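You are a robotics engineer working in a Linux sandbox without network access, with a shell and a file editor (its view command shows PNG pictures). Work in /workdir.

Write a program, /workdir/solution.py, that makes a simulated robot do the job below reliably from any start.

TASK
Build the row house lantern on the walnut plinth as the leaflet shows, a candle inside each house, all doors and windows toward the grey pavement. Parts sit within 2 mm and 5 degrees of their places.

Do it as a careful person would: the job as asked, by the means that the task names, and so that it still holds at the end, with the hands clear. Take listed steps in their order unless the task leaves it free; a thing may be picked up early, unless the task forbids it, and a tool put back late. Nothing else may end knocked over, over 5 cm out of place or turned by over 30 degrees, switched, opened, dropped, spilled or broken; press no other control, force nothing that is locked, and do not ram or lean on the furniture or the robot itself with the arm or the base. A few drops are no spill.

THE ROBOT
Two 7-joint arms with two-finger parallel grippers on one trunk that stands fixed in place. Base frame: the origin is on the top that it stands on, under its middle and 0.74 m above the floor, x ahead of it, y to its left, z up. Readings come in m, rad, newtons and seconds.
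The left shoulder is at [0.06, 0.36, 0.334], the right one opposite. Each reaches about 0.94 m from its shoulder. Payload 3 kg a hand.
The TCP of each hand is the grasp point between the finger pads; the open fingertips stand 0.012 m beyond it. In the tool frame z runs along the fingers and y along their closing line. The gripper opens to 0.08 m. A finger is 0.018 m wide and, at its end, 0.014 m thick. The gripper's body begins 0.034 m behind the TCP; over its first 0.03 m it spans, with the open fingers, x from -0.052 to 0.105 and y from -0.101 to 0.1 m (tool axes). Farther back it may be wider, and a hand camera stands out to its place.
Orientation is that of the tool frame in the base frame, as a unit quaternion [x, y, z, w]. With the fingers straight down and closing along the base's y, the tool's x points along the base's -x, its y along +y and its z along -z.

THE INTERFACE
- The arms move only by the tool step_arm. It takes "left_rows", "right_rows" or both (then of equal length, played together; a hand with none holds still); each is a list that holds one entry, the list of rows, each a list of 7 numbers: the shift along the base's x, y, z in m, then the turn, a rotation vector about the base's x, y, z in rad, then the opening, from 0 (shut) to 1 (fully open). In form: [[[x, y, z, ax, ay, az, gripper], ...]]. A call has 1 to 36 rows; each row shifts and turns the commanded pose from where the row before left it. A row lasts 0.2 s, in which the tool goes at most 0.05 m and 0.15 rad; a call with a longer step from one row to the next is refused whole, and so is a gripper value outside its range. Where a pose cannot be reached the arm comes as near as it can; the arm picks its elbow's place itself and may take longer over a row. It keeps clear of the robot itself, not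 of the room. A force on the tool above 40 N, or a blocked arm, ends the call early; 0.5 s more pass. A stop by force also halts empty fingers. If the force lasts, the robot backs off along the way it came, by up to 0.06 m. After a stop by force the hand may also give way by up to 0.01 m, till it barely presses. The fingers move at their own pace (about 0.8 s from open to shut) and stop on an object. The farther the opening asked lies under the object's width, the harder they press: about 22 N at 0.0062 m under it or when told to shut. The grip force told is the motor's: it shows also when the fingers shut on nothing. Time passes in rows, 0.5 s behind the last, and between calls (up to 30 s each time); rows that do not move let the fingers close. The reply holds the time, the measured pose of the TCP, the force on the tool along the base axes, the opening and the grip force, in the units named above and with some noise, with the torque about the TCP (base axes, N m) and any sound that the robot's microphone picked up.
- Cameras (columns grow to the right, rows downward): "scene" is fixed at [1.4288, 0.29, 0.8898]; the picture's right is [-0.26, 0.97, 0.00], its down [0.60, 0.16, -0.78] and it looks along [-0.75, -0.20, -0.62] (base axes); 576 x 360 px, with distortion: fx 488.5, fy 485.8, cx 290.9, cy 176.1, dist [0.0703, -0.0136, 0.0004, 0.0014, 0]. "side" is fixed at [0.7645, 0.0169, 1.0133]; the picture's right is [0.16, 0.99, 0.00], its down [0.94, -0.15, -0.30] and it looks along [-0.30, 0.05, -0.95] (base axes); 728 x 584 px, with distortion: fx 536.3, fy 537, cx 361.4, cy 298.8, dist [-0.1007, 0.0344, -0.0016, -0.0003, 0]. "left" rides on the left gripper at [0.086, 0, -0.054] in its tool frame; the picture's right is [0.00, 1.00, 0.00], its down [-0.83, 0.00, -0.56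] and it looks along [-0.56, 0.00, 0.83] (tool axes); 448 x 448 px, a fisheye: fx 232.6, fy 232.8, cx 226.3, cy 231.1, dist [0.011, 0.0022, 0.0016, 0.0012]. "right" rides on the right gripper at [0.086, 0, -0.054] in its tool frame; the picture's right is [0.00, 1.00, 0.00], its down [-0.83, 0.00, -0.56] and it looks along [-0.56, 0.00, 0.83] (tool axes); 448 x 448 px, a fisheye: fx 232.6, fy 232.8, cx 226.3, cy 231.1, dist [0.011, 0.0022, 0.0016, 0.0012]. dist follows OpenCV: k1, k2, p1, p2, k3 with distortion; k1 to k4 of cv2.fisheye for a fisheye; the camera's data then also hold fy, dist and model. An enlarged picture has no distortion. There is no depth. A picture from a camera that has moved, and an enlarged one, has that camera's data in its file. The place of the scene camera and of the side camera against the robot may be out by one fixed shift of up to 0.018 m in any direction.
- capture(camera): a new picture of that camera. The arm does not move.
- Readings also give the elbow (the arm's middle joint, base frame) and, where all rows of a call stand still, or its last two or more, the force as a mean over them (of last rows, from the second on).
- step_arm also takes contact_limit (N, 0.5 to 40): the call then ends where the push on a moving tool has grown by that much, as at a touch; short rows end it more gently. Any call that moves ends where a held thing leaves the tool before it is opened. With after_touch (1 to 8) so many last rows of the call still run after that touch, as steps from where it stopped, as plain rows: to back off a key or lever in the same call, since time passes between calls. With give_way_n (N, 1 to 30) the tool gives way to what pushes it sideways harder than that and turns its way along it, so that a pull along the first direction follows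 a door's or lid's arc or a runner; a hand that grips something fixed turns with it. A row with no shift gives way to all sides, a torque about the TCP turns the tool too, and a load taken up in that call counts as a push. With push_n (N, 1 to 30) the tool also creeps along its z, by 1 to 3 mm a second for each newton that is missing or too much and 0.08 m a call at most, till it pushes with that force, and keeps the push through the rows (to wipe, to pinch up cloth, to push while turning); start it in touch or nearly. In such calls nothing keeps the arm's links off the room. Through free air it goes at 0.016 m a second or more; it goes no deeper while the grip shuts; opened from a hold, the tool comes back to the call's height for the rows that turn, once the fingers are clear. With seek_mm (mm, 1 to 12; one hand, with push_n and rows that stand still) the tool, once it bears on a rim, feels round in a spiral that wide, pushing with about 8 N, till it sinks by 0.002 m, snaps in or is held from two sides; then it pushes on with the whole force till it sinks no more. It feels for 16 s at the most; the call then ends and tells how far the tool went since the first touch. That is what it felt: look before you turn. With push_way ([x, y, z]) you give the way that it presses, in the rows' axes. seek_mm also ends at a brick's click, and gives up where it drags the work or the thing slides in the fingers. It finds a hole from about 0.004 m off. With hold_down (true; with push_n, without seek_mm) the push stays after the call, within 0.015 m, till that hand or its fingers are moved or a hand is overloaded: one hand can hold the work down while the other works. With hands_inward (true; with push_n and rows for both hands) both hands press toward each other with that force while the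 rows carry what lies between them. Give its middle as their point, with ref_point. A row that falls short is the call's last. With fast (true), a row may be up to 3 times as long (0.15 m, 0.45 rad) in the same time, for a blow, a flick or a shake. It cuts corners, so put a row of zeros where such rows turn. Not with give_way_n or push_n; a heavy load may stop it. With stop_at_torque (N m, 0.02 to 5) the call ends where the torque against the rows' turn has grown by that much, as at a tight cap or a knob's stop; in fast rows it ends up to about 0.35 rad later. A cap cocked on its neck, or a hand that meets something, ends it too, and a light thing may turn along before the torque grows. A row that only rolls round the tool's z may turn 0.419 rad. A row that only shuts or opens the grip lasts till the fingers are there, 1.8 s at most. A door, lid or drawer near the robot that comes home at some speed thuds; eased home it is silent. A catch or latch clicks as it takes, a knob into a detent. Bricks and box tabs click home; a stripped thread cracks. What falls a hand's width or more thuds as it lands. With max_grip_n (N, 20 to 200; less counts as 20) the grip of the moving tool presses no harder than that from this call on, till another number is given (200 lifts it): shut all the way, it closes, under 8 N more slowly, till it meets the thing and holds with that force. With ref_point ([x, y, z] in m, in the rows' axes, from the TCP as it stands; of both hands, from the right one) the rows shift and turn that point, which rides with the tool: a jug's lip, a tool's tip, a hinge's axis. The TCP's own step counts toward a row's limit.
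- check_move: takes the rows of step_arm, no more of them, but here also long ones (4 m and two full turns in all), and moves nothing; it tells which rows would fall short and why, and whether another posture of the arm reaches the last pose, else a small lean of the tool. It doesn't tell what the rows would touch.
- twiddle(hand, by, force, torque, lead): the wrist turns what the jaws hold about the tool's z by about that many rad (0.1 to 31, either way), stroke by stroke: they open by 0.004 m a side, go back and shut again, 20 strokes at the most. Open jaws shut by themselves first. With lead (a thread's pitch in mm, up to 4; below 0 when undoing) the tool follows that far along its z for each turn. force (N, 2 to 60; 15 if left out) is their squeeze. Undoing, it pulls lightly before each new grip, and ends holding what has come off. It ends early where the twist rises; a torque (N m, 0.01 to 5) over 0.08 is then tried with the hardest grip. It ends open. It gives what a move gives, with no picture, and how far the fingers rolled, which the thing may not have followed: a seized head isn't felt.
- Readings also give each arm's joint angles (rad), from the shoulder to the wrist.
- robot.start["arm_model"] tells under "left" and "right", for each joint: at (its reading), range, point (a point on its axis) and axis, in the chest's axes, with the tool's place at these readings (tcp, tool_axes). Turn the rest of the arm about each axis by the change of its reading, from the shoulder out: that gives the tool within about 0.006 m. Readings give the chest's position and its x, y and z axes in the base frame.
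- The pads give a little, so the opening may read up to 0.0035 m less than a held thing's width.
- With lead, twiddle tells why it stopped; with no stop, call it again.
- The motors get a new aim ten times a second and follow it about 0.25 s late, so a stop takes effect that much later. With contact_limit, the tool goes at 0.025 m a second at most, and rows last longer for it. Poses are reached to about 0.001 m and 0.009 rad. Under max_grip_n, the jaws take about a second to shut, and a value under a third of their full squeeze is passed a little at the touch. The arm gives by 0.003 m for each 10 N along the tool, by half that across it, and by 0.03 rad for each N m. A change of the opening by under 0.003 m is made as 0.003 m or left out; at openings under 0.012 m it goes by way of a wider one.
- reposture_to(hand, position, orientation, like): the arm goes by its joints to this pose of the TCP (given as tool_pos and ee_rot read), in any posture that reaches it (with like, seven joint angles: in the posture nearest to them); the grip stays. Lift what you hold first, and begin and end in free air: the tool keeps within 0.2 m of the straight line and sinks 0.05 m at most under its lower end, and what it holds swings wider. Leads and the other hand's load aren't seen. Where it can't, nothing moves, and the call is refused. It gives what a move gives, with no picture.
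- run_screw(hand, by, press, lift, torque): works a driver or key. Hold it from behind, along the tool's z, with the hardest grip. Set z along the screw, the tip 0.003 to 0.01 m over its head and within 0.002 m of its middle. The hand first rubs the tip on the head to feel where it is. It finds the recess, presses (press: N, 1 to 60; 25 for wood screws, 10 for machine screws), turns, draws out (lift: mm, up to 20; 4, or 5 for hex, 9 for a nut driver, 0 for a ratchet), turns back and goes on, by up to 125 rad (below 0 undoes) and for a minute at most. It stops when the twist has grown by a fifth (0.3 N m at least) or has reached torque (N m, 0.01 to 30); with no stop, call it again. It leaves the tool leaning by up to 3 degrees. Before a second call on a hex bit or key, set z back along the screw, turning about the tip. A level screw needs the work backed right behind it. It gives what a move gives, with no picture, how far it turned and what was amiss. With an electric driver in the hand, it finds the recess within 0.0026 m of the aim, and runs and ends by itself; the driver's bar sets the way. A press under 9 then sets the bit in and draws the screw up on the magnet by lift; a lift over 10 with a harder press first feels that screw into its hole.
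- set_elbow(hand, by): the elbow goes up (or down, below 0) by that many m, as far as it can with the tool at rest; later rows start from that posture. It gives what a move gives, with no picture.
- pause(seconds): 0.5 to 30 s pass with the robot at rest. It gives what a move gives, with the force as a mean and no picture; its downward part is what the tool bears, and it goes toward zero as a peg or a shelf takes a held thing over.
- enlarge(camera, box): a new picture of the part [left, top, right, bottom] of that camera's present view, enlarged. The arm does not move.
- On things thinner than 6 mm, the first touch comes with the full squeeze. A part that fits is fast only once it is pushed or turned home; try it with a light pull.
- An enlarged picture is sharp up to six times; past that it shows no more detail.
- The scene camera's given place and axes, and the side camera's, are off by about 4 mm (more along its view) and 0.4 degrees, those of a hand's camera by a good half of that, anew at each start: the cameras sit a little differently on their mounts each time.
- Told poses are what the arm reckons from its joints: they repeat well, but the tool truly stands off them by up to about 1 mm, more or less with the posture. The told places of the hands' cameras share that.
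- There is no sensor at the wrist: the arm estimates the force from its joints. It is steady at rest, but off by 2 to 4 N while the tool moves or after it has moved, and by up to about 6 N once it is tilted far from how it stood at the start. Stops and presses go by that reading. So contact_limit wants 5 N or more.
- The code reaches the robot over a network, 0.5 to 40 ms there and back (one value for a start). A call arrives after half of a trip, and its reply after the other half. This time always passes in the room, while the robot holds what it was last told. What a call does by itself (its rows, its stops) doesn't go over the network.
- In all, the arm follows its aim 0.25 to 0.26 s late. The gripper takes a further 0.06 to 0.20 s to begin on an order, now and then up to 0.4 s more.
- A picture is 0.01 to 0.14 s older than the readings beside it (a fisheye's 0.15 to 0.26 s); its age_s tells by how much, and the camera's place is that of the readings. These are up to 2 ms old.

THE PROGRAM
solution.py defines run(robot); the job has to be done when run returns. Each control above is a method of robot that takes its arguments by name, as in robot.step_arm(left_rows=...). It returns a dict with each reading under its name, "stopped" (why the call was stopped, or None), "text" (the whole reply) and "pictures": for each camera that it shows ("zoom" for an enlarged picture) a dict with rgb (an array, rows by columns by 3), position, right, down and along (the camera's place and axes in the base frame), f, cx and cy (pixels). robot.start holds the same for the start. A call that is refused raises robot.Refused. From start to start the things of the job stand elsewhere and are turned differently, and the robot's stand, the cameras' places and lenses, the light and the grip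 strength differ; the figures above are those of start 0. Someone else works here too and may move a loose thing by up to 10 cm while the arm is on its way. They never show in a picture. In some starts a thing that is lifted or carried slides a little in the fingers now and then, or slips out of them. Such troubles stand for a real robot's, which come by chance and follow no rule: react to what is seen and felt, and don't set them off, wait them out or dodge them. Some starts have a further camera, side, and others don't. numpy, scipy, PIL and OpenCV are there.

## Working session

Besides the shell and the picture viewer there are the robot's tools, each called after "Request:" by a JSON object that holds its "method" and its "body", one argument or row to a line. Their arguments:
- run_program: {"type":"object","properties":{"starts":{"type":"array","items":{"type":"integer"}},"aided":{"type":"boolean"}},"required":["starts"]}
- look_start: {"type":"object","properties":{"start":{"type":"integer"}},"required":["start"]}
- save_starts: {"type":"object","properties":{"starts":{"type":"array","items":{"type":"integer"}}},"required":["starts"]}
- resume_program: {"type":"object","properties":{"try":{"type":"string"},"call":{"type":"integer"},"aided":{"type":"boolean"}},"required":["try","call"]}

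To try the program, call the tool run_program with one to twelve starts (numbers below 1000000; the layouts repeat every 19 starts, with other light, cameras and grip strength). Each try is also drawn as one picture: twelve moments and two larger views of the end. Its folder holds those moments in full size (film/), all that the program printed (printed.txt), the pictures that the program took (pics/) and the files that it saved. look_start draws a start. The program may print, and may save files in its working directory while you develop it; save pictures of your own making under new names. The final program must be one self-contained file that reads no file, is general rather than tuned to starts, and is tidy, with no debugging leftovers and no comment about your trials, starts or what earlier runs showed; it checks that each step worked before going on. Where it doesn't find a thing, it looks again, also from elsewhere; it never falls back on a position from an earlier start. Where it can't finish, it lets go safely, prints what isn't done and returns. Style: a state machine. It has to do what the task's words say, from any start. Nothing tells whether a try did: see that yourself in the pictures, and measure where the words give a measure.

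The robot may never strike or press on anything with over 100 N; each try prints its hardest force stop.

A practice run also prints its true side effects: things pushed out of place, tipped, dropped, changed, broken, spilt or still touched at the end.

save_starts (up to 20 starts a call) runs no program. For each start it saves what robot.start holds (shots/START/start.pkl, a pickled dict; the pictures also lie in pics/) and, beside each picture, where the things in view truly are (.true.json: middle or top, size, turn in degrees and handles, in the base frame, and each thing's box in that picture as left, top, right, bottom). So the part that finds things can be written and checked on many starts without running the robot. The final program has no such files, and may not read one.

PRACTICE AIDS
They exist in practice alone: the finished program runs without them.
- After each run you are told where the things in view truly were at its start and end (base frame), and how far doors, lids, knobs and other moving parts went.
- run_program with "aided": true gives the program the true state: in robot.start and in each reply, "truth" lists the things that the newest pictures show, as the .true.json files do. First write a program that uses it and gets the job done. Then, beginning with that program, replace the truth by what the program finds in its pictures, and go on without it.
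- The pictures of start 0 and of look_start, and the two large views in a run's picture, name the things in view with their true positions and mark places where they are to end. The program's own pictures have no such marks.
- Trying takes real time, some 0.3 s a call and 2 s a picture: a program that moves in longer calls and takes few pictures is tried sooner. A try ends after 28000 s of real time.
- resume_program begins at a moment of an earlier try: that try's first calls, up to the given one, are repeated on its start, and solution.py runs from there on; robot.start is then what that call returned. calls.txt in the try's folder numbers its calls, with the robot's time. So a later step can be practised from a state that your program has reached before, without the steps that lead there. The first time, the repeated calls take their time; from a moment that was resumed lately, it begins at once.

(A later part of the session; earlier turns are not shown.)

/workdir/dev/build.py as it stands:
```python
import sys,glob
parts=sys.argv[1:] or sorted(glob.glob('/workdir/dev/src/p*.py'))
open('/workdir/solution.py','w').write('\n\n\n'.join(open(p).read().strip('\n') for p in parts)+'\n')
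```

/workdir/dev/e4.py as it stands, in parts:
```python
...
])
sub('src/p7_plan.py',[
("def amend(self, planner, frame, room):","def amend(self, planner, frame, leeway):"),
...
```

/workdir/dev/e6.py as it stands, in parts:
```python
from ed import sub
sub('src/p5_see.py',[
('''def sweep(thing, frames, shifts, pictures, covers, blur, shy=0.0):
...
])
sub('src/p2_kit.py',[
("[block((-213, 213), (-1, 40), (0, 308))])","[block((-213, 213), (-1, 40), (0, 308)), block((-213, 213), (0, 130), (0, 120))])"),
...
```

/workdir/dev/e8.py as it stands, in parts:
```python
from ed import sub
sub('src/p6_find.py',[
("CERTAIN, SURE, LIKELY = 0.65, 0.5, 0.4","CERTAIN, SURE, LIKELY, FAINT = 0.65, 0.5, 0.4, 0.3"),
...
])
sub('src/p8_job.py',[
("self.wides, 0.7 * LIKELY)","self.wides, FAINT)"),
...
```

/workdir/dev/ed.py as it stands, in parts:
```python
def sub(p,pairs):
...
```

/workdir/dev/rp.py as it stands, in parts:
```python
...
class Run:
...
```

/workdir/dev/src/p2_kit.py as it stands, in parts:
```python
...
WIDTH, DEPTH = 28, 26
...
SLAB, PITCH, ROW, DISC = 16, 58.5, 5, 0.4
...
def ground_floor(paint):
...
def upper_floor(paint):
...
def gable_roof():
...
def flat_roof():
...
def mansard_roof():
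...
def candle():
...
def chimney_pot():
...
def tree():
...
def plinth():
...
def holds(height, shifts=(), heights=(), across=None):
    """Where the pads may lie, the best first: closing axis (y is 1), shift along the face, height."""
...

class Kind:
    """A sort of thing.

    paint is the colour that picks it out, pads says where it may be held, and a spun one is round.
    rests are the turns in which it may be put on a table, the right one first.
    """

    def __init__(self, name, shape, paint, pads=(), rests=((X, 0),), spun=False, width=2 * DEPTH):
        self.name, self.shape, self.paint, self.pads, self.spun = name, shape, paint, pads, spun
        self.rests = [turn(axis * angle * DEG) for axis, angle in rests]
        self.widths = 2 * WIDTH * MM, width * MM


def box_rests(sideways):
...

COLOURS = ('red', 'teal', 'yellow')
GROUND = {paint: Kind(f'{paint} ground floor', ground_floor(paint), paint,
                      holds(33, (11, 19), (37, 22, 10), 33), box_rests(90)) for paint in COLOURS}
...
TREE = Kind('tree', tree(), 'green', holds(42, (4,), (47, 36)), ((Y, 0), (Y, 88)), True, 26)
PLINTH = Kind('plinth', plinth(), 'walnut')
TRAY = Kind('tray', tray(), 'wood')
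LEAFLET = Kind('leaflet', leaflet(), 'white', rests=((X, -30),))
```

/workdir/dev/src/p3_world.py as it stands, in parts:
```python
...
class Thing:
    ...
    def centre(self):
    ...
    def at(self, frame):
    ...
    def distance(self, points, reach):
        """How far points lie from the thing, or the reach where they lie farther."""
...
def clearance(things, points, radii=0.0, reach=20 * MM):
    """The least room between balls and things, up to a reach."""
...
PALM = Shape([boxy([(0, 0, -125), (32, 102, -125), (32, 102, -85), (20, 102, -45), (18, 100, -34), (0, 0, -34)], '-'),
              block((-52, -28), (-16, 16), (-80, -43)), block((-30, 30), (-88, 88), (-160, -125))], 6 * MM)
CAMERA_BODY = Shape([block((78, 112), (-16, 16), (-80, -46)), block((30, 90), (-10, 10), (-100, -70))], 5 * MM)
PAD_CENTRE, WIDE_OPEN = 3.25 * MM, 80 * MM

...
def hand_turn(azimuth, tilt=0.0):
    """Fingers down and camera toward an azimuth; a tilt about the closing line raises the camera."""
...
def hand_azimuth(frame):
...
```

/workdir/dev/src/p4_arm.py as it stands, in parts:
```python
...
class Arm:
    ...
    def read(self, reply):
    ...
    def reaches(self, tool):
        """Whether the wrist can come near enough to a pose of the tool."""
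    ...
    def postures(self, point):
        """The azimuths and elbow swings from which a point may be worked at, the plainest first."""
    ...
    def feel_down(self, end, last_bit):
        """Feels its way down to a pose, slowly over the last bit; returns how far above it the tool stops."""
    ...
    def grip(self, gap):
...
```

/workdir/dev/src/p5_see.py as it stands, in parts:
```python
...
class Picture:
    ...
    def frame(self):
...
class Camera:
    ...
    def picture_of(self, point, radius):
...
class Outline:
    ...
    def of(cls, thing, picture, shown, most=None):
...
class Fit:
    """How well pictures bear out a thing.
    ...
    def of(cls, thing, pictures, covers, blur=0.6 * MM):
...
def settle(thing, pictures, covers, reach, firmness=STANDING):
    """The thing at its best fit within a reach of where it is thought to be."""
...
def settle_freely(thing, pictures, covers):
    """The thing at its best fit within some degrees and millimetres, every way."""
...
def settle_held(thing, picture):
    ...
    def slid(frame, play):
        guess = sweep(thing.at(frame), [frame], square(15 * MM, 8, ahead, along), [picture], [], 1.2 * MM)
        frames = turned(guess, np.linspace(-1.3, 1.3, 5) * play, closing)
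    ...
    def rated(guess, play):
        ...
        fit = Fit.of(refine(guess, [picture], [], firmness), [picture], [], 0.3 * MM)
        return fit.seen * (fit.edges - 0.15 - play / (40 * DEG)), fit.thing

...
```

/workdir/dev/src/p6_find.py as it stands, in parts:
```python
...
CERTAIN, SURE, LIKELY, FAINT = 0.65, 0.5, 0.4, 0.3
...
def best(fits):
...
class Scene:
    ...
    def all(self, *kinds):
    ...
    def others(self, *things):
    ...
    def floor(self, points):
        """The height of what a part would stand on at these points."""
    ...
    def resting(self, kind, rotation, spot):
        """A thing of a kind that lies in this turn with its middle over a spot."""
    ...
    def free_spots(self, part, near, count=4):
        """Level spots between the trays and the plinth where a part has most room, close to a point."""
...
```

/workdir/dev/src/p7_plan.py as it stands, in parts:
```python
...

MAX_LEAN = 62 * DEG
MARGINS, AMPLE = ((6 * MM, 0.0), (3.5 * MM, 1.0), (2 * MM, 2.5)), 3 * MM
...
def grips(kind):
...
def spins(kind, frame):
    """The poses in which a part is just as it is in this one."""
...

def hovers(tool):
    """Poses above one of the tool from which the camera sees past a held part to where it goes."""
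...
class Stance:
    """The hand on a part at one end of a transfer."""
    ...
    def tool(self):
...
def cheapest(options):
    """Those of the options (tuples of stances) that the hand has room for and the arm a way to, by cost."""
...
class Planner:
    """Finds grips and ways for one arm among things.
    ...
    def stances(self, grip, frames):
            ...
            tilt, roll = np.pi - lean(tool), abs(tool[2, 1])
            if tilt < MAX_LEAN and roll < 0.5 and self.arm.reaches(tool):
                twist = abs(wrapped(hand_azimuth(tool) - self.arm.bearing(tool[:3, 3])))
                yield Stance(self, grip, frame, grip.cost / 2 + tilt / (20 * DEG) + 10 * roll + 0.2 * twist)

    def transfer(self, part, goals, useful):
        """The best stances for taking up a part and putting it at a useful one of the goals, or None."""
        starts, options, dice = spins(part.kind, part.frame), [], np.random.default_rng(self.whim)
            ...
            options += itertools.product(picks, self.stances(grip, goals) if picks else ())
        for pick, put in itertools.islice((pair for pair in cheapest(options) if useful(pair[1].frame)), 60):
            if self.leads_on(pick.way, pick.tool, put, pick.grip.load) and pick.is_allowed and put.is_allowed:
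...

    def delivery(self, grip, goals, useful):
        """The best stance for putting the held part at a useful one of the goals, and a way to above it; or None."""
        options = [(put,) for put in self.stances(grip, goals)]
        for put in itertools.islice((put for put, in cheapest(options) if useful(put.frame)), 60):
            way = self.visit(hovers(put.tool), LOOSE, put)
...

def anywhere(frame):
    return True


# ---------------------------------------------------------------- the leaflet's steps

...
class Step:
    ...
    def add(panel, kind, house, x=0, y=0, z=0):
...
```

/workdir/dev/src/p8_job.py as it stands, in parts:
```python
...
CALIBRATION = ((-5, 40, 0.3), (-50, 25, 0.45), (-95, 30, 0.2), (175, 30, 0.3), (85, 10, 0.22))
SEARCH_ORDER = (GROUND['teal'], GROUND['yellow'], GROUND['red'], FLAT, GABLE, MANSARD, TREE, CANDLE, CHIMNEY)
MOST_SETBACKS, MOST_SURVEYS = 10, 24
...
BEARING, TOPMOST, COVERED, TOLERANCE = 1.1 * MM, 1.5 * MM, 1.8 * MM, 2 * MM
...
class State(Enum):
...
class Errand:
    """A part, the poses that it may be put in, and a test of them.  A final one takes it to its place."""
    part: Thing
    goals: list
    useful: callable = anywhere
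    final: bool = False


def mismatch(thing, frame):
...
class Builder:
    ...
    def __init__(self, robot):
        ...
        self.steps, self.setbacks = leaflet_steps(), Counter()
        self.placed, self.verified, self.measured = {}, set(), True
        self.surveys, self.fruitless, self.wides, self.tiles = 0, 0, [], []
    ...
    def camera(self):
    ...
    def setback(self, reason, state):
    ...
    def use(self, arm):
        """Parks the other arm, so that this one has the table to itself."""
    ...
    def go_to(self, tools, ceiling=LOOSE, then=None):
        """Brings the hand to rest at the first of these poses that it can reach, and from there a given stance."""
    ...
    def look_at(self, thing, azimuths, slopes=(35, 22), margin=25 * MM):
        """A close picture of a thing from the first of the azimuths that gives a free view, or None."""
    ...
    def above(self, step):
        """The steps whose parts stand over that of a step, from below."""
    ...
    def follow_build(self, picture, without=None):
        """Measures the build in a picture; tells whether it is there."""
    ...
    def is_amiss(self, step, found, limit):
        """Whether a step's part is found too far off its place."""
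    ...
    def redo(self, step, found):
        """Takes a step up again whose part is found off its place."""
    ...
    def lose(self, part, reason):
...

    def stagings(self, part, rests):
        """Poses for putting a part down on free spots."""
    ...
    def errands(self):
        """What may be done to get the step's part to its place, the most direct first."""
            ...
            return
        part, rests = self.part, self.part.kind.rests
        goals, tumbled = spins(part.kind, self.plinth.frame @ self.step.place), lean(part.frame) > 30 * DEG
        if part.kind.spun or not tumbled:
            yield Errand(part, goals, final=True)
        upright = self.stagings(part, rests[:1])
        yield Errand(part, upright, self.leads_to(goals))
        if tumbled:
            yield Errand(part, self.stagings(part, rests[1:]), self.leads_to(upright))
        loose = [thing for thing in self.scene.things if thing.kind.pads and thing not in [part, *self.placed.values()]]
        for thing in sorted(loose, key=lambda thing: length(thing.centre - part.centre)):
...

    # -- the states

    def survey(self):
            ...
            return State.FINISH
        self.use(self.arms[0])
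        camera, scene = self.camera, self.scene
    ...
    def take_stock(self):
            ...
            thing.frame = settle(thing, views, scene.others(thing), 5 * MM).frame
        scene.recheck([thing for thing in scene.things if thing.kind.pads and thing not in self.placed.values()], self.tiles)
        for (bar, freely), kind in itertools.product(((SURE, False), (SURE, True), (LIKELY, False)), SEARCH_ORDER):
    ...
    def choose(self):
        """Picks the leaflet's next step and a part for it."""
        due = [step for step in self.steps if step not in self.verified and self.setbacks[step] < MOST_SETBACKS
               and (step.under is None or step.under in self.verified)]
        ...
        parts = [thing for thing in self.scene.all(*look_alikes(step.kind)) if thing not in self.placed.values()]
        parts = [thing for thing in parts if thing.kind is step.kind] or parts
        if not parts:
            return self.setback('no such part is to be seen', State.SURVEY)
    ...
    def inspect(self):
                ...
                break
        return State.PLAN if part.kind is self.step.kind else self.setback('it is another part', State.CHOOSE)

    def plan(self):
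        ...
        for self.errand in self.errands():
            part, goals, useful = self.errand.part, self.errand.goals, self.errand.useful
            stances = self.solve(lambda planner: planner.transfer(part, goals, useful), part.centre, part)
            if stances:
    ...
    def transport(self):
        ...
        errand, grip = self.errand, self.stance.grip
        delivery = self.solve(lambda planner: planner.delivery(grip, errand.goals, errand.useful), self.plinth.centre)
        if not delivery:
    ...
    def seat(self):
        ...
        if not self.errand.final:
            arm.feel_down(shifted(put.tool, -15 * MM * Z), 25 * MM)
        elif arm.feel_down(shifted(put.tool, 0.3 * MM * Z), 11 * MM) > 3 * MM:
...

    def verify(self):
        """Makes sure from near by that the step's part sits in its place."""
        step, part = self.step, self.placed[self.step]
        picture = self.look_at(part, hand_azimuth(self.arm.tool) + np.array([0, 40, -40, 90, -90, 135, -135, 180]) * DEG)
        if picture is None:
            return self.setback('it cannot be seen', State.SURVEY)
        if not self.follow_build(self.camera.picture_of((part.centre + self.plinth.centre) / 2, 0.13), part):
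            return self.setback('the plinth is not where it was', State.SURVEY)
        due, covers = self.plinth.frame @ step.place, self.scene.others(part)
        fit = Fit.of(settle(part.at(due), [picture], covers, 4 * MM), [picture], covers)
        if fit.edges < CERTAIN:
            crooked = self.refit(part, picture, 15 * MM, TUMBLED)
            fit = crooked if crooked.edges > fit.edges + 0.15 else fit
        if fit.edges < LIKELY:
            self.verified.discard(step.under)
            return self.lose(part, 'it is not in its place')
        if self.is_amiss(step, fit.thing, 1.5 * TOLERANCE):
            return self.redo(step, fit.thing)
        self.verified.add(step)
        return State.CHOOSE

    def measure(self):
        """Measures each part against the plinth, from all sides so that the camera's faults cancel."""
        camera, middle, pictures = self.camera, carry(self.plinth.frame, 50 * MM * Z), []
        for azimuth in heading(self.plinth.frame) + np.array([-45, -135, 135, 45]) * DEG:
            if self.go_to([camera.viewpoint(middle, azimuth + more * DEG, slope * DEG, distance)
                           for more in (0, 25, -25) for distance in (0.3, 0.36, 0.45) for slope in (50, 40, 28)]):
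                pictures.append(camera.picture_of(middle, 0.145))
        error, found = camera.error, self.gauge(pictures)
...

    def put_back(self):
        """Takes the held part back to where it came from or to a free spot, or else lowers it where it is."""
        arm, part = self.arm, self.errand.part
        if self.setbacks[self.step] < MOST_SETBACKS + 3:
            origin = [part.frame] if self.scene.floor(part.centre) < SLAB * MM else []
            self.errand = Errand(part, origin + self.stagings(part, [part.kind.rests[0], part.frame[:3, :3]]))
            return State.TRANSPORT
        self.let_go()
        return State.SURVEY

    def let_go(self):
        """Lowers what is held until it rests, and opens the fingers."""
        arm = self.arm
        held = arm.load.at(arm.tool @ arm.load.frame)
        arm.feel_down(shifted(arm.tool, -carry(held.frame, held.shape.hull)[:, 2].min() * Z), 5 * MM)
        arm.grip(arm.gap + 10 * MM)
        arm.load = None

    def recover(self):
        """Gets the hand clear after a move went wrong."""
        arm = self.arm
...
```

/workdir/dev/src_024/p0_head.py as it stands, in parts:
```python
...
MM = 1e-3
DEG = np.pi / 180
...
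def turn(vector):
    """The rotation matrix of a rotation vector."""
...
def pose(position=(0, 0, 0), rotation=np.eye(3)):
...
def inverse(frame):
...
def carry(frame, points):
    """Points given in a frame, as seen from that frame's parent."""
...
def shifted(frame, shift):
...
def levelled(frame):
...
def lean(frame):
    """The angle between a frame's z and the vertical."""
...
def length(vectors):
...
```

```bash
cd /workdir/dev; python3 - <<'E'
from ed import sub
sub('src/p5_see.py',[("return fit.seen * (fit.edges - 0.15 - play / (40 * DEG)), fit.thing","""oddness = play / (40 * DEG) + length(fit.thing.centre - thing.centre) / (150 * MM)
        return fit.seen * (fit.edges - 0.15 - oddness), fit.thing"""),
("[picture], [], 1.2 * MM)","[picture], [], 1.2 * MM, 0.1)")])
sub('src/p8_job.py',[
('''    """A part, the poses that it may be put in, and a test of them.  A final one takes it to its place."""''','''    """A part, the poses that it may be put in, and a test of them.

    A final errand takes the part to its place; a retreat only frees the hand.
    """'''),
("    final: bool = False\n","    final: bool = False\n    retreat: bool = False\n"),
("self.placed, self.verified, self.measured = {}, set(), True","self.inspected, self.placed, self.verified, self.measured = set(), {}, set(), True"),
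(("        due = [step for step in self.steps if step not in self.verified and","        self.use(self.arms[0])"),'''        due = [step for step in self.steps if step not in self.verified]
        due = [step for step in due if step.panel == due[0].panel and self.setbacks[step] < MOST_SETBACKS]
        step = min(due, key=lambda step: self.setbacks[step] // 3, default=None)
'''),
("        parts = [thing for thing in parts if thing.kind is step.kind] or parts\n","        parts = [thing for thing in parts if thing.kind is step.kind] or [thing for thing in parts if thing not in self.inspected]\n"),
("        return State.PLAN if part.kind is self.step.kind else","        self.inspected.add(part)\n        return State.PLAN if part.kind is self.step.kind else"),
(("    def verify(self):","    def measure(self):"),'''    def verify(self):
        """Makes sure from near by that the step's part sits in its place; in doubt it looks from other sides."""
        step, part, fits = self.step, self.placed[self.step], []
        for aside in (0, 100, 100):
            picture = self.look_at(part, hand_azimuth(self.arm.tool) + (aside + SIDES) * DEG)
            if picture is None:
                return self.setback('it cannot be seen', State.SURVEY)
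            if not self.follow_build(self.camera.picture_of((part.centre + self.plinth.centre) / 2, 0.13), part):
                return self.setback('the plinth is not where it was', State.SURVEY)
            due, covers = self.plinth.frame @ step.place, self.scene.others(part)
            fit = Fit.of(settle(part.at(due), [picture], covers, 4 * MM), [picture], covers)
            if fit.edges < CERTAIN:
                crooked = Fit.of(settle_freely(settle(part, [picture], covers, 15 * MM), [picture], covers), [picture], covers)
                fit = crooked if crooked.edges > fit.edges + 0.15 and crooked.seen > 0.8 * fit.seen else fit
            fits.append(fit)
            if fit.edges > SURE and not self.is_amiss(step, fit.thing, 1.5 * TOLERANCE):
                break
        else:
            fit = best(fits)
        if fit.edges < LIKELY:
            self.verified.discard(step.under)
            return self.lose(part, 'it is not in its place')
        if self.is_amiss(step, fit.thing, 1.5 * TOLERANCE):
            return self.redo(step, fit.thing)
        self.verified.add(step)
        return State.CHOOSE

'''),
("SEARCH_ORDER = ","SIDES = np.array([0, 40, -40, 90, -90, 135, -135, 180])\nSEARCH_ORDER = "),
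(("    def put_back(self):","    def recover(self):"),'''    def put_back(self):
        """Takes the held part back to where it came from or to a free spot; failing that, lets go of it."""
        if self.errand.retreat:
            self.let_go()
            return State.SURVEY
        part = self.errand.part
        origin = [part.frame] if self.scene.floor(part.centre) < SLAB * MM and lean(part.frame) < 2 * DEG else []
        self.errand = Errand(part, origin + self.stagings(part, [part.kind.rests[0], part.frame[:3, :3]]), retreat=True)
        return State.TRANSPORT

    def let_go(self):
        """Lowers what is held over a free spot until it rests, and opens the fingers."""
        arm = self.arm
        self.go_to([pose(spot + 90 * MM * Z, hand_turn(hand_azimuth(arm.tool) + side * DEG))
                    for spot in self.scene.free_spots(arm.load, arm.tool[:3, 3]) for side in SIDES])
        arm.feel_down(shifted(arm.tool, -arm.tool[2, 3] * Z), 50 * MM)
        arm.grip(arm.gap + 10 * MM)
        arm.load = None

'''),
])
E
grep -n "candle\|examine" ../runs/024_start49/debug.txt | head -24 | cut -c1-150
```

```text
4:choose>INSPECT n56 t54 real102 cpu0 == the candle of panel 2
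5:    examine@60 candle 1 e0.97 p0.69 s197 lead 999 lean 0 err 0.2 -0.0 y0.0
7:    refit@66 candle e0.98 p0.76 s193 moved [0.9 0.  0.6] err 1.1 0.0 y0.0
16:choose>INSPECT n91 t104 real161 cpu0 == the candle of panel 2
17:    examine@95 candle 1 e0.97 p0.81 s201 lead 999 lean 0 err 0.5 -0.2 y0.0
19:    refit@101 candle e0.97 p0.77 s193 moved [ 0.  -0.   0.6] err 0.6 -0.2 y0.0
28:choose>INSPECT n124 t136 real211 cpu0 == the candle of panel 2
29:    examine@128 candle 1 e0.97 p0.80 s198 lead 999 lean 0 err 0.3 -0.5 y0.0
31:    refit@134 candle e0.98 p0.76 s194 moved [ 0.6 -0.2  0.6] err 0.9 -0.7 y0.0
34:Setback with the candle of panel 2: INJECTED drop tilt 0 at [0.52 0.15 0.11]
39:choose>INSPECT n197 t212 real293 cpu0 == the candle of panel 2
40:    examine@201 candle 1 e0.43 p0.90 s191 lead 999 lean 0 err 3.2 5.0 y0.0
41:    examine@201 candle 3 e0.84 p0.99 s165 lead 999 lean 139 err 9.6 4.0 y0.0
42:Setback with the candle of panel 2: there is no way to grip it
48:choose>INSPECT n252 t297 real595 cpu0 == the candle of panel 2
49:    examine@256 candle 1 e0.37 p0.84 s198 lead 999 lean 0 err -0.5 4.7 y0.0
50:    examine@256 candle 3 e0.97 p0.93 s163 lead 999 lean 138 err 9.6 4.7 y0.0
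51:Setback with the candle of panel 2: there is no way to grip it
57:choose>INSPECT n304 t378 real819 cpu0 == the candle of panel 2
58:    examine@308 candle 1 e0.36 p0.70 s165 lead 999 lean 0 err 3.2 3.3 y0.0
59:    examine@308 candle 3 e0.97 p0.85 s151 lead 999 lean 139 err 8.8 4.7 y0.0
60:Setback with the candle of panel 2: there is no way to grip it
66:choose>INSPECT n358 t467 real1113 cpu0 == the candle of panel 2
67:    examine@362 candle 1 e0.49 p0.95 s191 lead 999 lean 0 err 2.3 4.1 y0.0
```

```bash
cd /workdir/dev; cat > t_grip.py <<'E'
from rp import *
r=Run(sys.argv[1]); n=int(sys.argv[2]); sn=[s for s in r.snaps if s['n']>=n and s['state']=='plan'][0]
r.snaps=[sn|{'n':0}]; b=r.at(sn['n'])
part=max([t for t in b.scene.things if t.kind is b.step.kind and t not in b.placed.values()],key=lambda t:lean(t.frame)); b.part=part
print(part.kind.name,part.centre.round(3),lean(part.frame)/DEG,'axis',part.frame[:3,2].round(2),'in plinth',carry(inverse(b.plinth.frame),part.centre).round(3),(part.frame[:3,2]@b.plinth.frame[:3,:3]).round(2))
for arm in b.arms:
    P=Planner(arm,b.scene.others(part),arm.postures(part.centre)[0]); out=[]
    for g in grips(part.kind):
        for s in P.stances(g,spins(part.kind,part.frame)):
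            if s.opening: out.append((round(inverse(g.frame)[2,3]*1e3),round(np.arctan2(g.frame[0,2],-g.frame[2,2])/DEG),round((np.pi-lean(s.tool))/DEG),bool(s.way)))
    print(arm.name,len(out),out[:30])
E
python3 t_grip.py 024_start49 256; python3 vw.py 024_start49:256 024_start49:201 024_start49:308
```

```text
candle [0.461 0.084 0.012] 138.18477997865497 axis [-0.57 -0.34 -0.75] in plinth [ 0.098 -0.057  0.012] [-0.2   0.63 -0.75]
left 10 [(-4, -150, 14, True), (-3, -140, 8, True), (-2, -130, 12, True), (-1, -120, 20, True), (1, -110, 30, True), (-1, 120, 20, False), (-2, 130, 12, True), (-3, 140, 8, True), (-4, 150, 14, True), (-4, 160, 23, True)]
right 10 [(-4, -150, 14, True), (-3, -140, 8, True), (-2, -130, 12, True), (-1, -120, 20, True), (1, -110, 30, True), (-1, 120, 20, True), (-2, 130, 12, True), (-3, 140, 8, True), (-4, 150, 14, True), (-4, 160, 23, True)]
```

View /tmp/a.png

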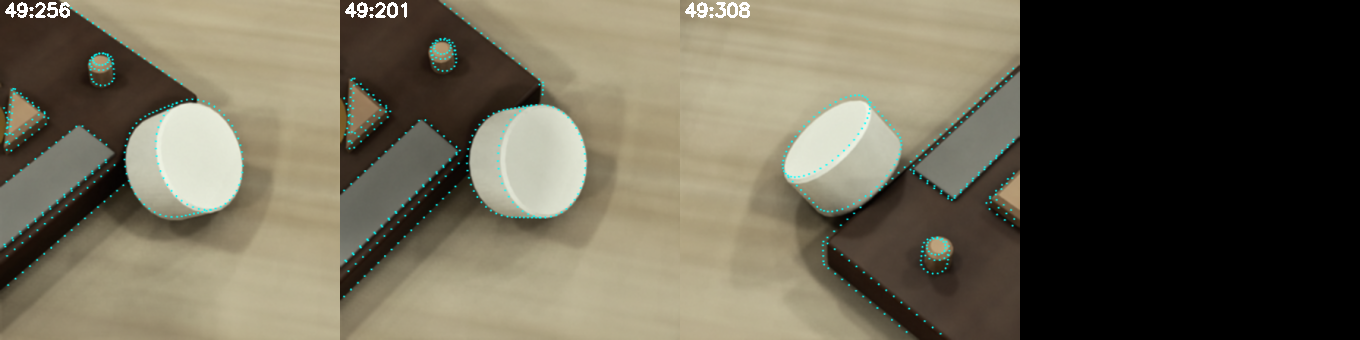

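```bash
cd /workdir/dev; cat >> t_grip.py <<'E'
for e in b.errands():
    for arm in b.arms[:1]:
        t0=time.process_time(); P=Planner(arm,b.scene.others(e.part),arm.postures(part.centre)[0]); a=P.transfer(e.part,e.goals,anywhere); c=P.transfer(e.part,e.goals,e.useful)
        print(e.part.kind.name,e.final,len(e.goals),'any',bool(a),'useful',bool(c),'%.0fs'%(time.process_time()-t0),c and (c[1].frame[:3,3].round(2),round(lean(c[1].frame)/DEG)))
E
python3 t_grip.py 024_start49 256 | tail -n +4
```

```text
candle True 30 any False useful False 0s None
candle False 32 any False useful False 0s None
candle False 32 any True useful False 84s None
```

```bash
cd /workdir/dev; python3 - <<'E'
from ed import sub
sub('src/p8_job.py',[
("        upright = self.stagings(part, rests[:1])\n","        upright = self.stagings(part, rests[:1] + LEANING * tumbled)\n"),
("if thing.kind.pads and thing not in [part, *self.placed.values()]]","if thing.kind.pads and thing not in self.placed.values()]"),
("SEARCH_ORDER = ","# Turns from which any part drops back on its foot.\nLEANING = [turn(15 * DEG * axis) for axis in (X, -X, Y, -Y)]\nSEARCH_ORDER = "),
("        part, rests = self.part, self.part.kind.rests\n        goals, tumbled = spins(part.kind, self.plinth.frame @ self.step.place), lean(part.frame) > 30 * DEG","        part, rests = self.part, self.part.kind.rests\n        goals, tumbled = spins(part.kind, self.plinth.frame @ self.step.place), bool(lean(part.frame) > 30 * DEG)"),
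])
sub('src/p7_plan.py',[("""                yield Stance(self, grip, frame, grip.cost / 2 + tilt / (20 * DEG) + 10 * roll + 0.2 * twist)""","""                cost = grip.cost / 2 + tilt / (20 * DEG) + lean(frame) / (5 * DEG) + 10 * roll + 0.2 * twist
                yield Stance(self, grip, frame, cost)""")])
E
python3 t_grip.py 024_start49 256 | tail -n +4; cat t_plan.py
```

```text
candle True 30 any False useful False 0s None
candle False 160 any False useful False 0s None
candle False 32 any True useful True 7s (array([0.56, 0.31, 0.02]), 90)
candle False 32 any True useful True 1s (array([0.28, 0.03, 0.02]), 138)
from off import *
K={k.name:k for k in list(KINDS.values())+[TRAY,LEAFLET,PLINTH]}
def show(s): 
    g=s.grip.frame; return 'tilt%.0f m%.1f'%((np.pi-lean(s.tool))/DEG*np.sign(s.tool[2,0]+1e-9),(s.gap-s.grip.width)*500)
for st in map(int,sys.argv[1:]):
    class R: start=start(st)
    L,Rr=Arm(R,'left'),Arm(R,'right'); S=Scene([MAST,L.pedestal,Rr.pedestal])
    S.things=[Thing(K[n].shape,f,K[n]) for n,f in pickle.load(open('scene_10.pkl','rb')) if n in('tray','leaflet')]
    seen=[]
    for t in truth(st):
        if t['name'] in KINDS and all(length(np.array(t['centre'])-c)>.01 for c in seen): seen.append(np.array(t['centre'])); S.things.append(from_truth(t))
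    P=S.all(PLINTH)[0]; P.frame[2,3]=0; out=[]; t0=time.time()
    for step in leaflet_steps():
        goal=P.frame@step.place; c=[t for t in S.all(step.kind) if not hasattr(t,'done')]
        if not c: 
            c=[S.resting(step.kind,np.eye(3),S.free_spots(Thing(step.kind.shape,pose(),step.kind),P.centre)[0])]; S.things+=c
            if step.kind is not TREE: out.append('(fake %s)'%step.kind.name)
        part=c[0]; goals=spins(step.kind,goal); t1=time.time()
        def attempt(part,goals):
            for A in (L,Rr):
                for po in A.postures(part.centre):
                    r=Planner(A,S.others(part),po).transfer(part,goals,anywhere)
                    if r: return A.name[0],round(po[1]/DEG),r
        r=attempt(part,goals); tag=''
        if r is None:
            r=attempt(part,[S.resting(part.kind,turn(a*DEG*Z),s).frame for s in S.free_spots(part,P.centre) for a in range(0,360,45)]); tag='STAGE'
        if r is None: out.append('NONE %s %s;'%(step.kind.name,part.centre[:2].round(2)))
        elif tag or r[:2]!=('l',0) or time.time()-t1>4: out.append('%s %s %s%d r%.0f %s>%s %.0fs;'%(tag,step.kind.name[:9],r[0],r[1],r[2][0].grip.cost/.6,show(r[2][0]),show(r[2][1]),time.time()-t1))
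        part.frame=goal; part.done=1
    print(st,round(heading(P.frame)/DEG),'%.0fs'%(time.time()-t0),' '.join(out),flush=True)
```

```bash
cd /workdir/dev; cat > t_chain.py <<'E'
"""errand chains for tumbled parts, planner only"""
from rp import *
RESTS={'floor':[(Y,90),(X,90),(X,180)],'gable':[(Y,137),(X,90)],'flat':[(X,175),(Y,90)],'mansard':[(X,167),(Y,116),(X,-90)],'candle':[(Y,90),(Y,139)],'chimney':[(Y,87),(Y,180)],'tree':[(Y,88)]}
rng=np.random.default_rng(int(sys.argv[1]))
for name in sys.argv[2:]:
    r=Run(name); done=set()
    for sn in r.snaps:
        if sn['state']!='plan' or sn['step'] in done or sn['step'] in (1,2,4,5,7,8): continue
        done.add(sn['step']); snaps=r.snaps; r.snaps=[sn|{'n':0}]; b=r.at(sn['n']); r.snaps=snaps
        kind=b.step.kind; key=[k for k in RESTS if k in kind.name][0]; axis,angle=RESTS[key][rng.integers(len(RESTS[key]))]
        part=b.part=[t for t in b.scene.all(kind) if t not in b.placed.values()][0]; c0=part.centre
        for _ in range(200):
            part.frame=b.scene.resting(kind,turn(rng.uniform(0,6.3)*Z)@turn(axis*angle*DEG),c0+rng.normal(0,.02,3)).frame
            if clearance(b.scene.others(part),carry(part.frame,part.shape.hull)+.6*MM*Z)>0: break
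        out=[]; t0=time.process_time(); c0=part.centre
        for it in range(6):
            ans=None
            for k,e in enumerate(b.errands()):
                for arm in b.arms:
                    for po in arm.postures(e.part.centre):
                        ans=ans or Planner(arm,b.scene.others(e.part),po,it).transfer(e.part,e.goals,e.useful)
                    if ans: break
                if ans: break
            if not ans: out.append('NONE'); break
            f=ans[1].frame; out.append('%s%s%d'%(arm.name[0],'' if e.part is part else '*',lean(f)/DEG+.5) if not e.final else arm.name[0]+'F')
            if e.final: break
            e.part.frame=b.scene.resting(e.part.kind,levelled(f)[:3,:3],e.part.at(f).centre).frame if lean(f)<20*DEG else f
        print(name[-2:],kind.name[:12],'XY'[int(axis[1])],angle,c0[:2].round(2),' '.join(out),'%.0fs'%(time.process_time()-t0),flush=True)
E
export OMP_NUM_THREADS=1; (timeout 1500 python3 t_chain.py 1 023_start23 023_start25 023_start27 > /tmp/o1 2>&1 &) ; (timeout 1500 python3 t_chain.py 2 022_start19 023_start31 023_start32 > /tmp/o2 2>&1 &) ; sleep 570; paste /tmp/o1 /tmp/o2
```

```text
23 candle Y 90 [0.59 0.33] l15 lF 3s	19 candle Y 139 [0.51 0.23] l90 l15 lF 13s
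23 red ground f X 90 [ 0.21 -0.25] NONE 1s	19 red ground f Y 90 [ 0.29 -0.22] l0 lF 1s
23 red upper fl Y 90 [ 0.3  -0.16] l0 lF 1s	19 red upper fl X 180 [ 0.33 -0.15] l90 l15 lF 27s
23 teal upper f Y 90 [ 0.16 -0.16] l90 l0 lF 12s	19 teal upper f X 90 [ 0.19 -0.17] l15 lF 10s
	19 gable roof X 90 [0.64 0.12] l15 lF 3s
	19 mansard roof X -90 [ 0.16 -0.19] l0 lF 2s
	19 flat roof X 175 [ 0.27 -0.11] l175 l175 l175 l175 l175 l90 168s
	19 chimney pot Y 87 [0.55 0.19] lF 4s
	19 chimney pot Y 180 [0.81 0.17] l180 l180 l180 l180 l180 l180 138s
	19 tree Y 88 [0.65 0.25] lF 1s
	19 tree Y 88 [0.65 0.32] lF 6s
	31 candle Y 139 [0.63 0.22] l90 lF 4s
	31 red ground f X 180 [ 0.23 -0.21] l90 l0 lF 3s
	31 red upper fl Y 90 [ 0.29 -0.13] l15 lF 3s
	31 teal upper f X 180 [ 0.14 -0.09] l180 r90 l0 lF 76s
```

```bash
sleep 120; paste /tmp/o1 /tmp/o2 | tail -n +5 | cut -c1-150 | grep -v "^\s*19"; pkill -f t_chain.py; cd /workdir/dev; cat > /tmp/prof.py <<'E'
import sys,cProfile,pstats,signal,os
sys.path.insert(0,'/workdir/dev'); os.chdir('/workdir/dev')
sys.argv=['t_chain.py','1','023_start23']
def h(*a): raise KeyboardInterrupt
signal.signal(signal.SIGALRM,h); signal.alarm(150)
p=cProfile.Profile()
try: p.runctx(compile(open('t_chain.py').read(),'t','exec'),{'__name__':'x'},None)
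except KeyboardInterrupt: pass
pstats.Stats(p).sort_stats('cumulative').print_stats(22)
E
OMP_NUM_THREADS=1 python3 /tmp/prof.py | cut -c1-140 | sed 's#/workdir/dev/src/##' | tail -32
```

```text
23 gable roof Y 137 [0.59 0.17] l137 l137 l137 l137 l137 l137 604s	19 gable roof X 90 [0.64 0.12] l15 lF 3s
23 mansard roof Y 116 [ 0.08 -0.16] NONE 69s	19 mansard roof X -90 [ 0.16 -0.19] l0 lF 2s
	31 candle Y 139 [0.63 0.22] l90 lF 4s
	31 red ground f X 180 [ 0.23 -0.21] l90 l0 lF 3s
	31 red upper fl Y 90 [ 0.29 -0.13] l15 lF 3s
	31 teal upper f X 180 [ 0.14 -0.09] l180 r90 l0 lF 76s
23 red upper fl Y 90 [ 0.3  -0.16] l0 lF 1s
23 teal upper f Y 90 [ 0.16 -0.16] l90 l0 lF 13s
         99721933 function calls (99704956 primitive calls) in 149.927 seconds

   Ordered by: cumulative time
   List reduced from 2660 to 22 due to restriction <22>

   ncalls  tottime  percall  cumtime  percall filename:lineno(function)
    533/1    0.006    0.000  149.998  149.998 {built-in method builtins.exec}
        1    0.043    0.043  149.998  149.998 t:1(<module>)
   264/92    0.522    0.002  148.860    1.618 p7_plan.py:141(transfer)
  276/100    0.009    0.000  139.377    1.394 p7_plan.py:148(<genexpr>)
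     3204    0.247    0.000  119.240    0.037 p7_plan.py:88(cheapest)
   107048    0.042    0.000  118.528    0.001 {built-in method builtins.all}
     3853    0.180    0.000   84.990    0.022 p4_arm.py:151(route)
    11250    0.014    0.000   84.597    0.008 p7_plan.py:96(<genexpr>)
     3841    0.015    0.000   84.566    0.022 p7_plan.py:73(way)
     3841    0.042    0.000   84.543    0.022 p7_plan.py:111(way_to)
    46805    7.004    0.000   67.752    0.001 p3_world.py:35(clearance)
   236028    9.555    0.000   44.860    0.000 p3_world.py:17(distance)
  2780688   37.582    0.000   37.582    0.000 {method 'reduce' of 'numpy.ufunc' objects}
     6502    5.242    0.001   36.189    0.006 p4_arm.py:113(follow)
   214566    0.058    0.000   33.912    0.000 p7_plan.py:94(<genexpr>)
    11173    0.087    0.000   33.817    0.003 p7_plan.py:58(opening)
     8721    0.318    0.000   32.695    0.004 p4_arm.py:67(sweeps_clear)
   388862    0.178    0.000   30.343    0.000 {method 'max' of 'numpy.ndarray' objects}
     2932    0.032    0.000   25.326    0.009 p8_job.py:212(test)
      126    0.000    0.000   25.226    0.200 {built-in method builtins.any}
```

```bash
cd /workdir/dev; python3 - <<'E'
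from ed import sub
sub('src/p2_kit.py',[(("class Kind:","COLOURS = "),'''class Kind:
    """A sort of thing.

    paint is the colour that picks it out, pads says where it may be held, a spun one is round,
    and pitch is its turn about its x as it stands.
    """

    def __init__(self, name, shape, paint, pads=(), spun=False, width=2 * DEPTH, pitch=0):
        self.name, self.shape, self.paint, self.pads, self.spun = name, shape, paint, pads, spun
        self.widths, self.stand = (2 * WIDTH * MM, width * MM), turn(pitch * DEG * X)


'''),
(("GROUND = {","PLINTH = Kind"),'''GROUND = {paint: Kind(f'{paint} ground floor', ground_floor(paint), paint, holds(33, (11, 19), (37, 22, 10), 33))
          for paint in COLOURS}
UPPER = {paint: Kind(f'{paint} upper floor', upper_floor(paint), paint, holds(27, (11, 19), (31, 18, 10), 27))
         for paint in COLOURS}
GABLE = Kind('gable roof', gable_roof(), 'navy', holds(15, (9,), (18, 21), 12))
FLAT = Kind('flat roof', flat_roof(), 'white', holds(12.5, (11, 19), (15, 17.5, 7), 12.5))
MANSARD = Kind('mansard roof', mansard_roof(), 'slate', holds(17, (10,), (20, 23), 12))
CANDLE = Kind('candle', candle(), 'white', holds(17, (), (19.5, 8)), True, 35)
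CHIMNEY = Kind('chimney pot', chimney_pot(), 'clay', holds(17, (7,), (21, 13, 6)), True, 16)
TREE = Kind('tree', tree(), 'green', holds(42, (4,), (47, 36)), True, 26)
'''),
("rests=((X, -30),))","pitch=-30)")])
sub('src/p6_find.py',[("kind.rests[0]","kind.stand")])
sub('src/p3_world.py',[("PAD_CENTRE, WIDE_OPEN =","HAND_CORNERS = np.concatenate([PALM.vertices, CAMERA_BODY.vertices])\nPAD_CENTRE, WIDE_OPEN =")])
sub('src/p7_plan.py',[
("if tilt < MAX_LEAN and roll < 0.5 and self.arm.reaches(tool):","if tilt < MAX_LEAN and roll < 0.5 and (HAND_CORNERS @ tool[2, :3]).min() > -tool[2, 3] and self.arm.reaches(tool):"),
("cost = grip.cost / 2 + tilt / (20 * DEG) + lean(frame) / (5 * DEG) + 10 * roll + 0.2 * twist\n                yield Stance(self, grip, frame, cost)","yield Stance(self, grip, frame, grip.cost / 2 + tilt / (20 * DEG) + 10 * roll + 0.2 * twist)"),
("def transfer(self, part, goals, useful):","def transfer(self, part, goals):"),("putting it at a useful one of the goals","putting it at one of the goals"),
("itertools.islice((pair for pair in cheapest(options) if useful(pair[1].frame)), 60)","itertools.islice(cheapest(options), 60)"),
("def delivery(self, grip, goals, useful):","def delivery(self, grip, goals):"),("at a useful one of the goals","at one of the goals"),
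("for put in itertools.islice((put for put, in cheapest(options) if useful(put.frame)), 60):","for put, in itertools.islice(cheapest(options), 60):"),
("def anywhere(frame):\n    return True\n\n\n",""),
("def hovers(tool):",'''def releases(part):
    """The leans and heights at which a part may be let go so that it settles more upright, the gentlest first."""
    steep = 0.85 * np.arctan2(part.shape.half[0], part.shape.centre[2])
    ways = ((0, 0), (steep / 2, 0), (steep, 0), (steep, 20 * MM), (np.pi / 2, 0), (np.pi / 2, 20 * MM))
    return [(angle, rise) for angle, rise in ways if angle < max(lean(part.frame) - TUMBLE, DEG)]


def hovers(tool):'''),
("MAX_LEAN = 62 * DEG","MAX_LEAN, TUMBLE = 62 * DEG, 30 * DEG"),
])
sub('src/p8_job.py',[
("# Turns from which any part drops back on its foot.\nLEANING = [turn(15 * DEG * axis) for axis in (X, -X, Y, -Y)]\n",""),
("    useful: callable = anywhere\n",""),("A part, the poses that it may be put in, and a test of them.","A part and the poses that it may be put in."),
(("    def stagings(self","    # -- the states"),'''    def stagings(self, part, lies, rise=0.0):
        """Poses for putting a part down on free spots, lying in one of some ways."""
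        return [shifted(self.scene.resting(part.kind, turn(angle * DEG * Z) @ lie, spot).frame, rise * Z)
                for spot in self.scene.free_spots(part, self.plinth.centre) for lie in lies for angle in range(0, 360, 45)]

    def clearings(self, thing, reach):
        """Errands that take away the loose parts within reach of a thing, the nearest first."""
        loose = [other for other in self.scene.things if other.kind.pads and other not in self.placed.values()]
        distances = {other: thing.distance(other.centre[None], reach)[0] for other in loose}
        for other in sorted(loose, key=distances.get):
            if distances[other] < reach and (other is not self.part or thing is self.part):
                yield Errand(other, self.stagings(other, [other.frame[:3, :3]]))

    def errands(self):
        """What may be done to get the step's part to its place, the most direct first."""
        part = self.part
        if self.above(self.step):
            top = self.placed[self.above(self.step)[-1]]
            yield Errand(top, self.stagings(top, [top.kind.stand]))
            return
        if part.kind.spun or lean(part.frame) < TUMBLE:
            yield Errand(part, spins(part.kind, self.plinth.frame @ self.step.place), final=True)
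        yield from self.clearings(self.plinth, 40 * MM)
        for angle, rise in releases(part):
            axes = (Y, -Y, X, -X)[:1 if angle == 0 else 2 if part.kind.spun else 4]
            yield Errand(part, self.stagings(part, [turn(angle * axis) for axis in axes], rise))
        yield from self.clearings(part, 80 * MM)

'''),
("            part, goals, useful = self.errand.part, self.errand.goals, self.errand.useful\n","            part, goals = self.errand.part, self.errand.goals\n"),
("transfer(part, goals, useful)","transfer(part, goals)"),("errand.goals, errand.useful)","errand.goals)"),
("[part.kind.rests[0], part.frame[:3, :3]]","[part.kind.stand, part.frame[:3, :3]]"),
("arm.feel_down(shifted(put.tool, -15 * MM * Z), 25 * MM)","arm.feel_down(shifted(put.tool, -4 * MM * Z), 15 * MM)"),
])
sub('t_chain.py',[(",e.useful)",")"),("            e.part.frame=b.scene.resting(e.part.kind,levelled(f)[:3,:3],e.part.at(f).centre).frame if lean(f)<20*DEG else f","""            k=e.part.kind; R=f[:3,:3]; H=lambda R:-((k.shape.vertices-k.shape.centre)@R[2]).min()
            if e.part is part:
                rise=carry(f,k.shape.vertices)[:,2].min()-b.scene.floor(e.part.at(f).centre)
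                out[-1]+='^'*int(rise>.01); ax=unit(np.cross(Z,R[:,2])+1e-9)
                while True:
                    c=min([R,turn(ax*DEG)@R,turn(-ax*DEG)@R],key=H)
                    if c is R: break
                    R=c
            e.part.frame=b.scene.resting(k,R,e.part.at(f).centre).frame"""),
("        out=[];","        else: print('no room'); continue\n        out=[];")])
E
grep -n "rests\|useful\|anywhere" src/*.py; export OMP_NUM_THREADS=1; (timeout 1500 python3 t_chain.py 1 023_start23 023_start25 023_start27 > /tmp/o1 2>&1 &) ; (timeout 1500 python3 t_chain.py 2 022_start19 023_start31 023_start32 > /tmp/o2 2>&1 &) ; sleep 500; paste /tmp/o1 /tmp/o2
```

```text
src/p7_plan.py:187:    def rests_on(self, other):
src/p7_plan.py:188:        return self.under is not None and (self.under is other or self.under.rests_on(other))
src/p8_job.py:141:        return [other for other in self.steps if other in self.placed and other.rests_on(step)]
src/p8_job.py:529:        """Lowers what is held over a free spot until it rests, and opens the fingers."""
23 candle Y 90 [0.59 0.33] l20 lF 1s	19 candle Y 139 [0.51 0.23] l90 l20 lF 3s
23 red ground f X 90 [ 0.21 -0.25] NONE 2s	19 red ground f Y 90 [ 0.29 -0.22] l0 lF 0s
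23 red upper fl Y 90 [ 0.3  -0.16] l0 lF 0s	19 red upper fl X 180 [ 0.33 -0.15] l90 l46 lF 12s
23 teal upper f Y 90 [ 0.16 -0.16] l23 lF 2s	19 teal upper f X 90 [ 0.19 -0.17] l0 lF 2s
23 gable roof Y 137 [0.59 0.17] l49 lF 1s	19 gable roof X 90 [0.64 0.12] l25 lF 3s
23 mansard roof Y 116 [ 0.08 -0.16] NONE 44s	19 mansard roof X -90 [ 0.16 -0.19] l0 lF 0s
23 flat roof X 175 [ 0.25 -0.13] l90^ l29 lF 14s	19 flat roof X 175 [ 0.27 -0.11] l175 l175 l175 l175 l175 l90 61s
23 chimney pot Y 87 [0.52 0.37] l*0 NONE 17s	19 chimney pot Y 87 [0.55 0.19] lF 3s
23 chimney pot Y 180 [0.52 0.4 ] l90^ lF 3s	19 chimney pot Y 180 [0.81 0.17] l90^ lF 3s
23 tree Y 88 [0.66 0.26] lF 1s	19 tree Y 88 [0.65 0.25] lF 1s
23 tree Y 88 [0.64 0.28] lF 1s	19 tree Y 88 [0.65 0.32] lF 4s
25 candle Y 90 [0.7  0.13] l*0 l41 lF 11s	31 candle Y 139 [0.63 0.22] l90 lF 2s
25 red ground f X 180 [ 0.19 -0.26] NONE 2s	31 red ground f X 180 [ 0.23 -0.21] l90 l0 lF 3s
25 red upper fl X 180 [ 0.28 -0.16] l90 l46 lF 5s	31 red upper fl Y 90 [ 0.29 -0.13] l0 lF 2s
25 teal upper f X 90 [ 0.14 -0.1 ] l23 lF 4s	31 teal upper f X 180 [ 0.14 -0.09] l90^ l23 lF 18s
25 gable roof X 90 [0.66 0.12] l0 lF 0s	31 gable roof Y 137 [0.6  0.16] l49 lF 1s
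25 mansard roof X -90 [ 0.06 -0.15] l49 lF 6s	31 mansard roof X -90 [ 0.06 -0.13] l90 r0 lF 32s
25 flat roof Y 90 [ 0.24 -0.13] l29 lF 8s	31 flat roof X 175 [ 0.24 -0.11] l90 l58 lF 21s
25 chimney pot Y 180 [0.58 0.26] l90^ lF 4s	31 chimney pot Y 87 [0.47 0.34] NONE 11s
25 chimney pot Y 87 [0.64 0.31] lF 0s	31 chimney pot Y 180 [0.68 0.29] l90^ lF 4s
25 tree Y 88 [0.52 0.41] l88 lF 7s	31 tree Y 88 [0.6  0.33] lF 1s
25 tree Y 88 [0.53 0.43] l88 lF 6s	31 tree Y 88 [0.56 0.31] lF 1s
27 candle Y 139 [0.63 0.21] l90 lF 2s	32 candle Y 90 [0.76 0.17] l20 lF 1s
27 red ground f X 90 [ 0.24 -0.22] l0 lF 0s	32 red ground f Y 90 [ 0.22 -0.23] l0 lF 0s
27 red upper fl X 90 [ 0.3  -0.16] l0 lF 1s	32 red upper fl X 180 [ 0.28 -0.17] l90 l23 lF 5s
27 teal upper f X 180 [ 0.12 -0.12] l180 l90 l0 lF 27s	32 teal upper f X 180 [ 0.17 -0.09] l90 l46 lF 10s
27 gable roof X 90 [0.58 0.14] l25 lF 1s	32 gable roof Y 137 [0.59 0.16] l90 l90 l90 l90 l90 l90 19s
27 mansard roof Y 116 [ 0.09 -0.18] l24 lF 1s	32 mansard roof X 167 [ 0.09 -0.15] l90 l49 lF 10s
27 flat roof X 175 [ 0.25 -0.14] l90 l29 lF 8s	32 flat roof X 175 [ 0.21 -0.13] l90 l29 lF 18s
27 chimney pot Y 87 [0.54 0.39] NONE 7s	32 chimney pot Y 87 [0.54 0.29] l31 lF 6s
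27 chimney pot Y 180 [0.57 0.36] l90^ lF 4s	32 chimney pot Y 180 [0.67 0.19] l90^ lF 4s
27 tree Y 88 [0.63 0.26] lF 1s	32 tree Y 88 [0.59 0.24] lF 1s
27 tree Y 88 [0.65 0.28] lF 2s	32 tree Y 88 [0.66 0.25] lF 4s
```

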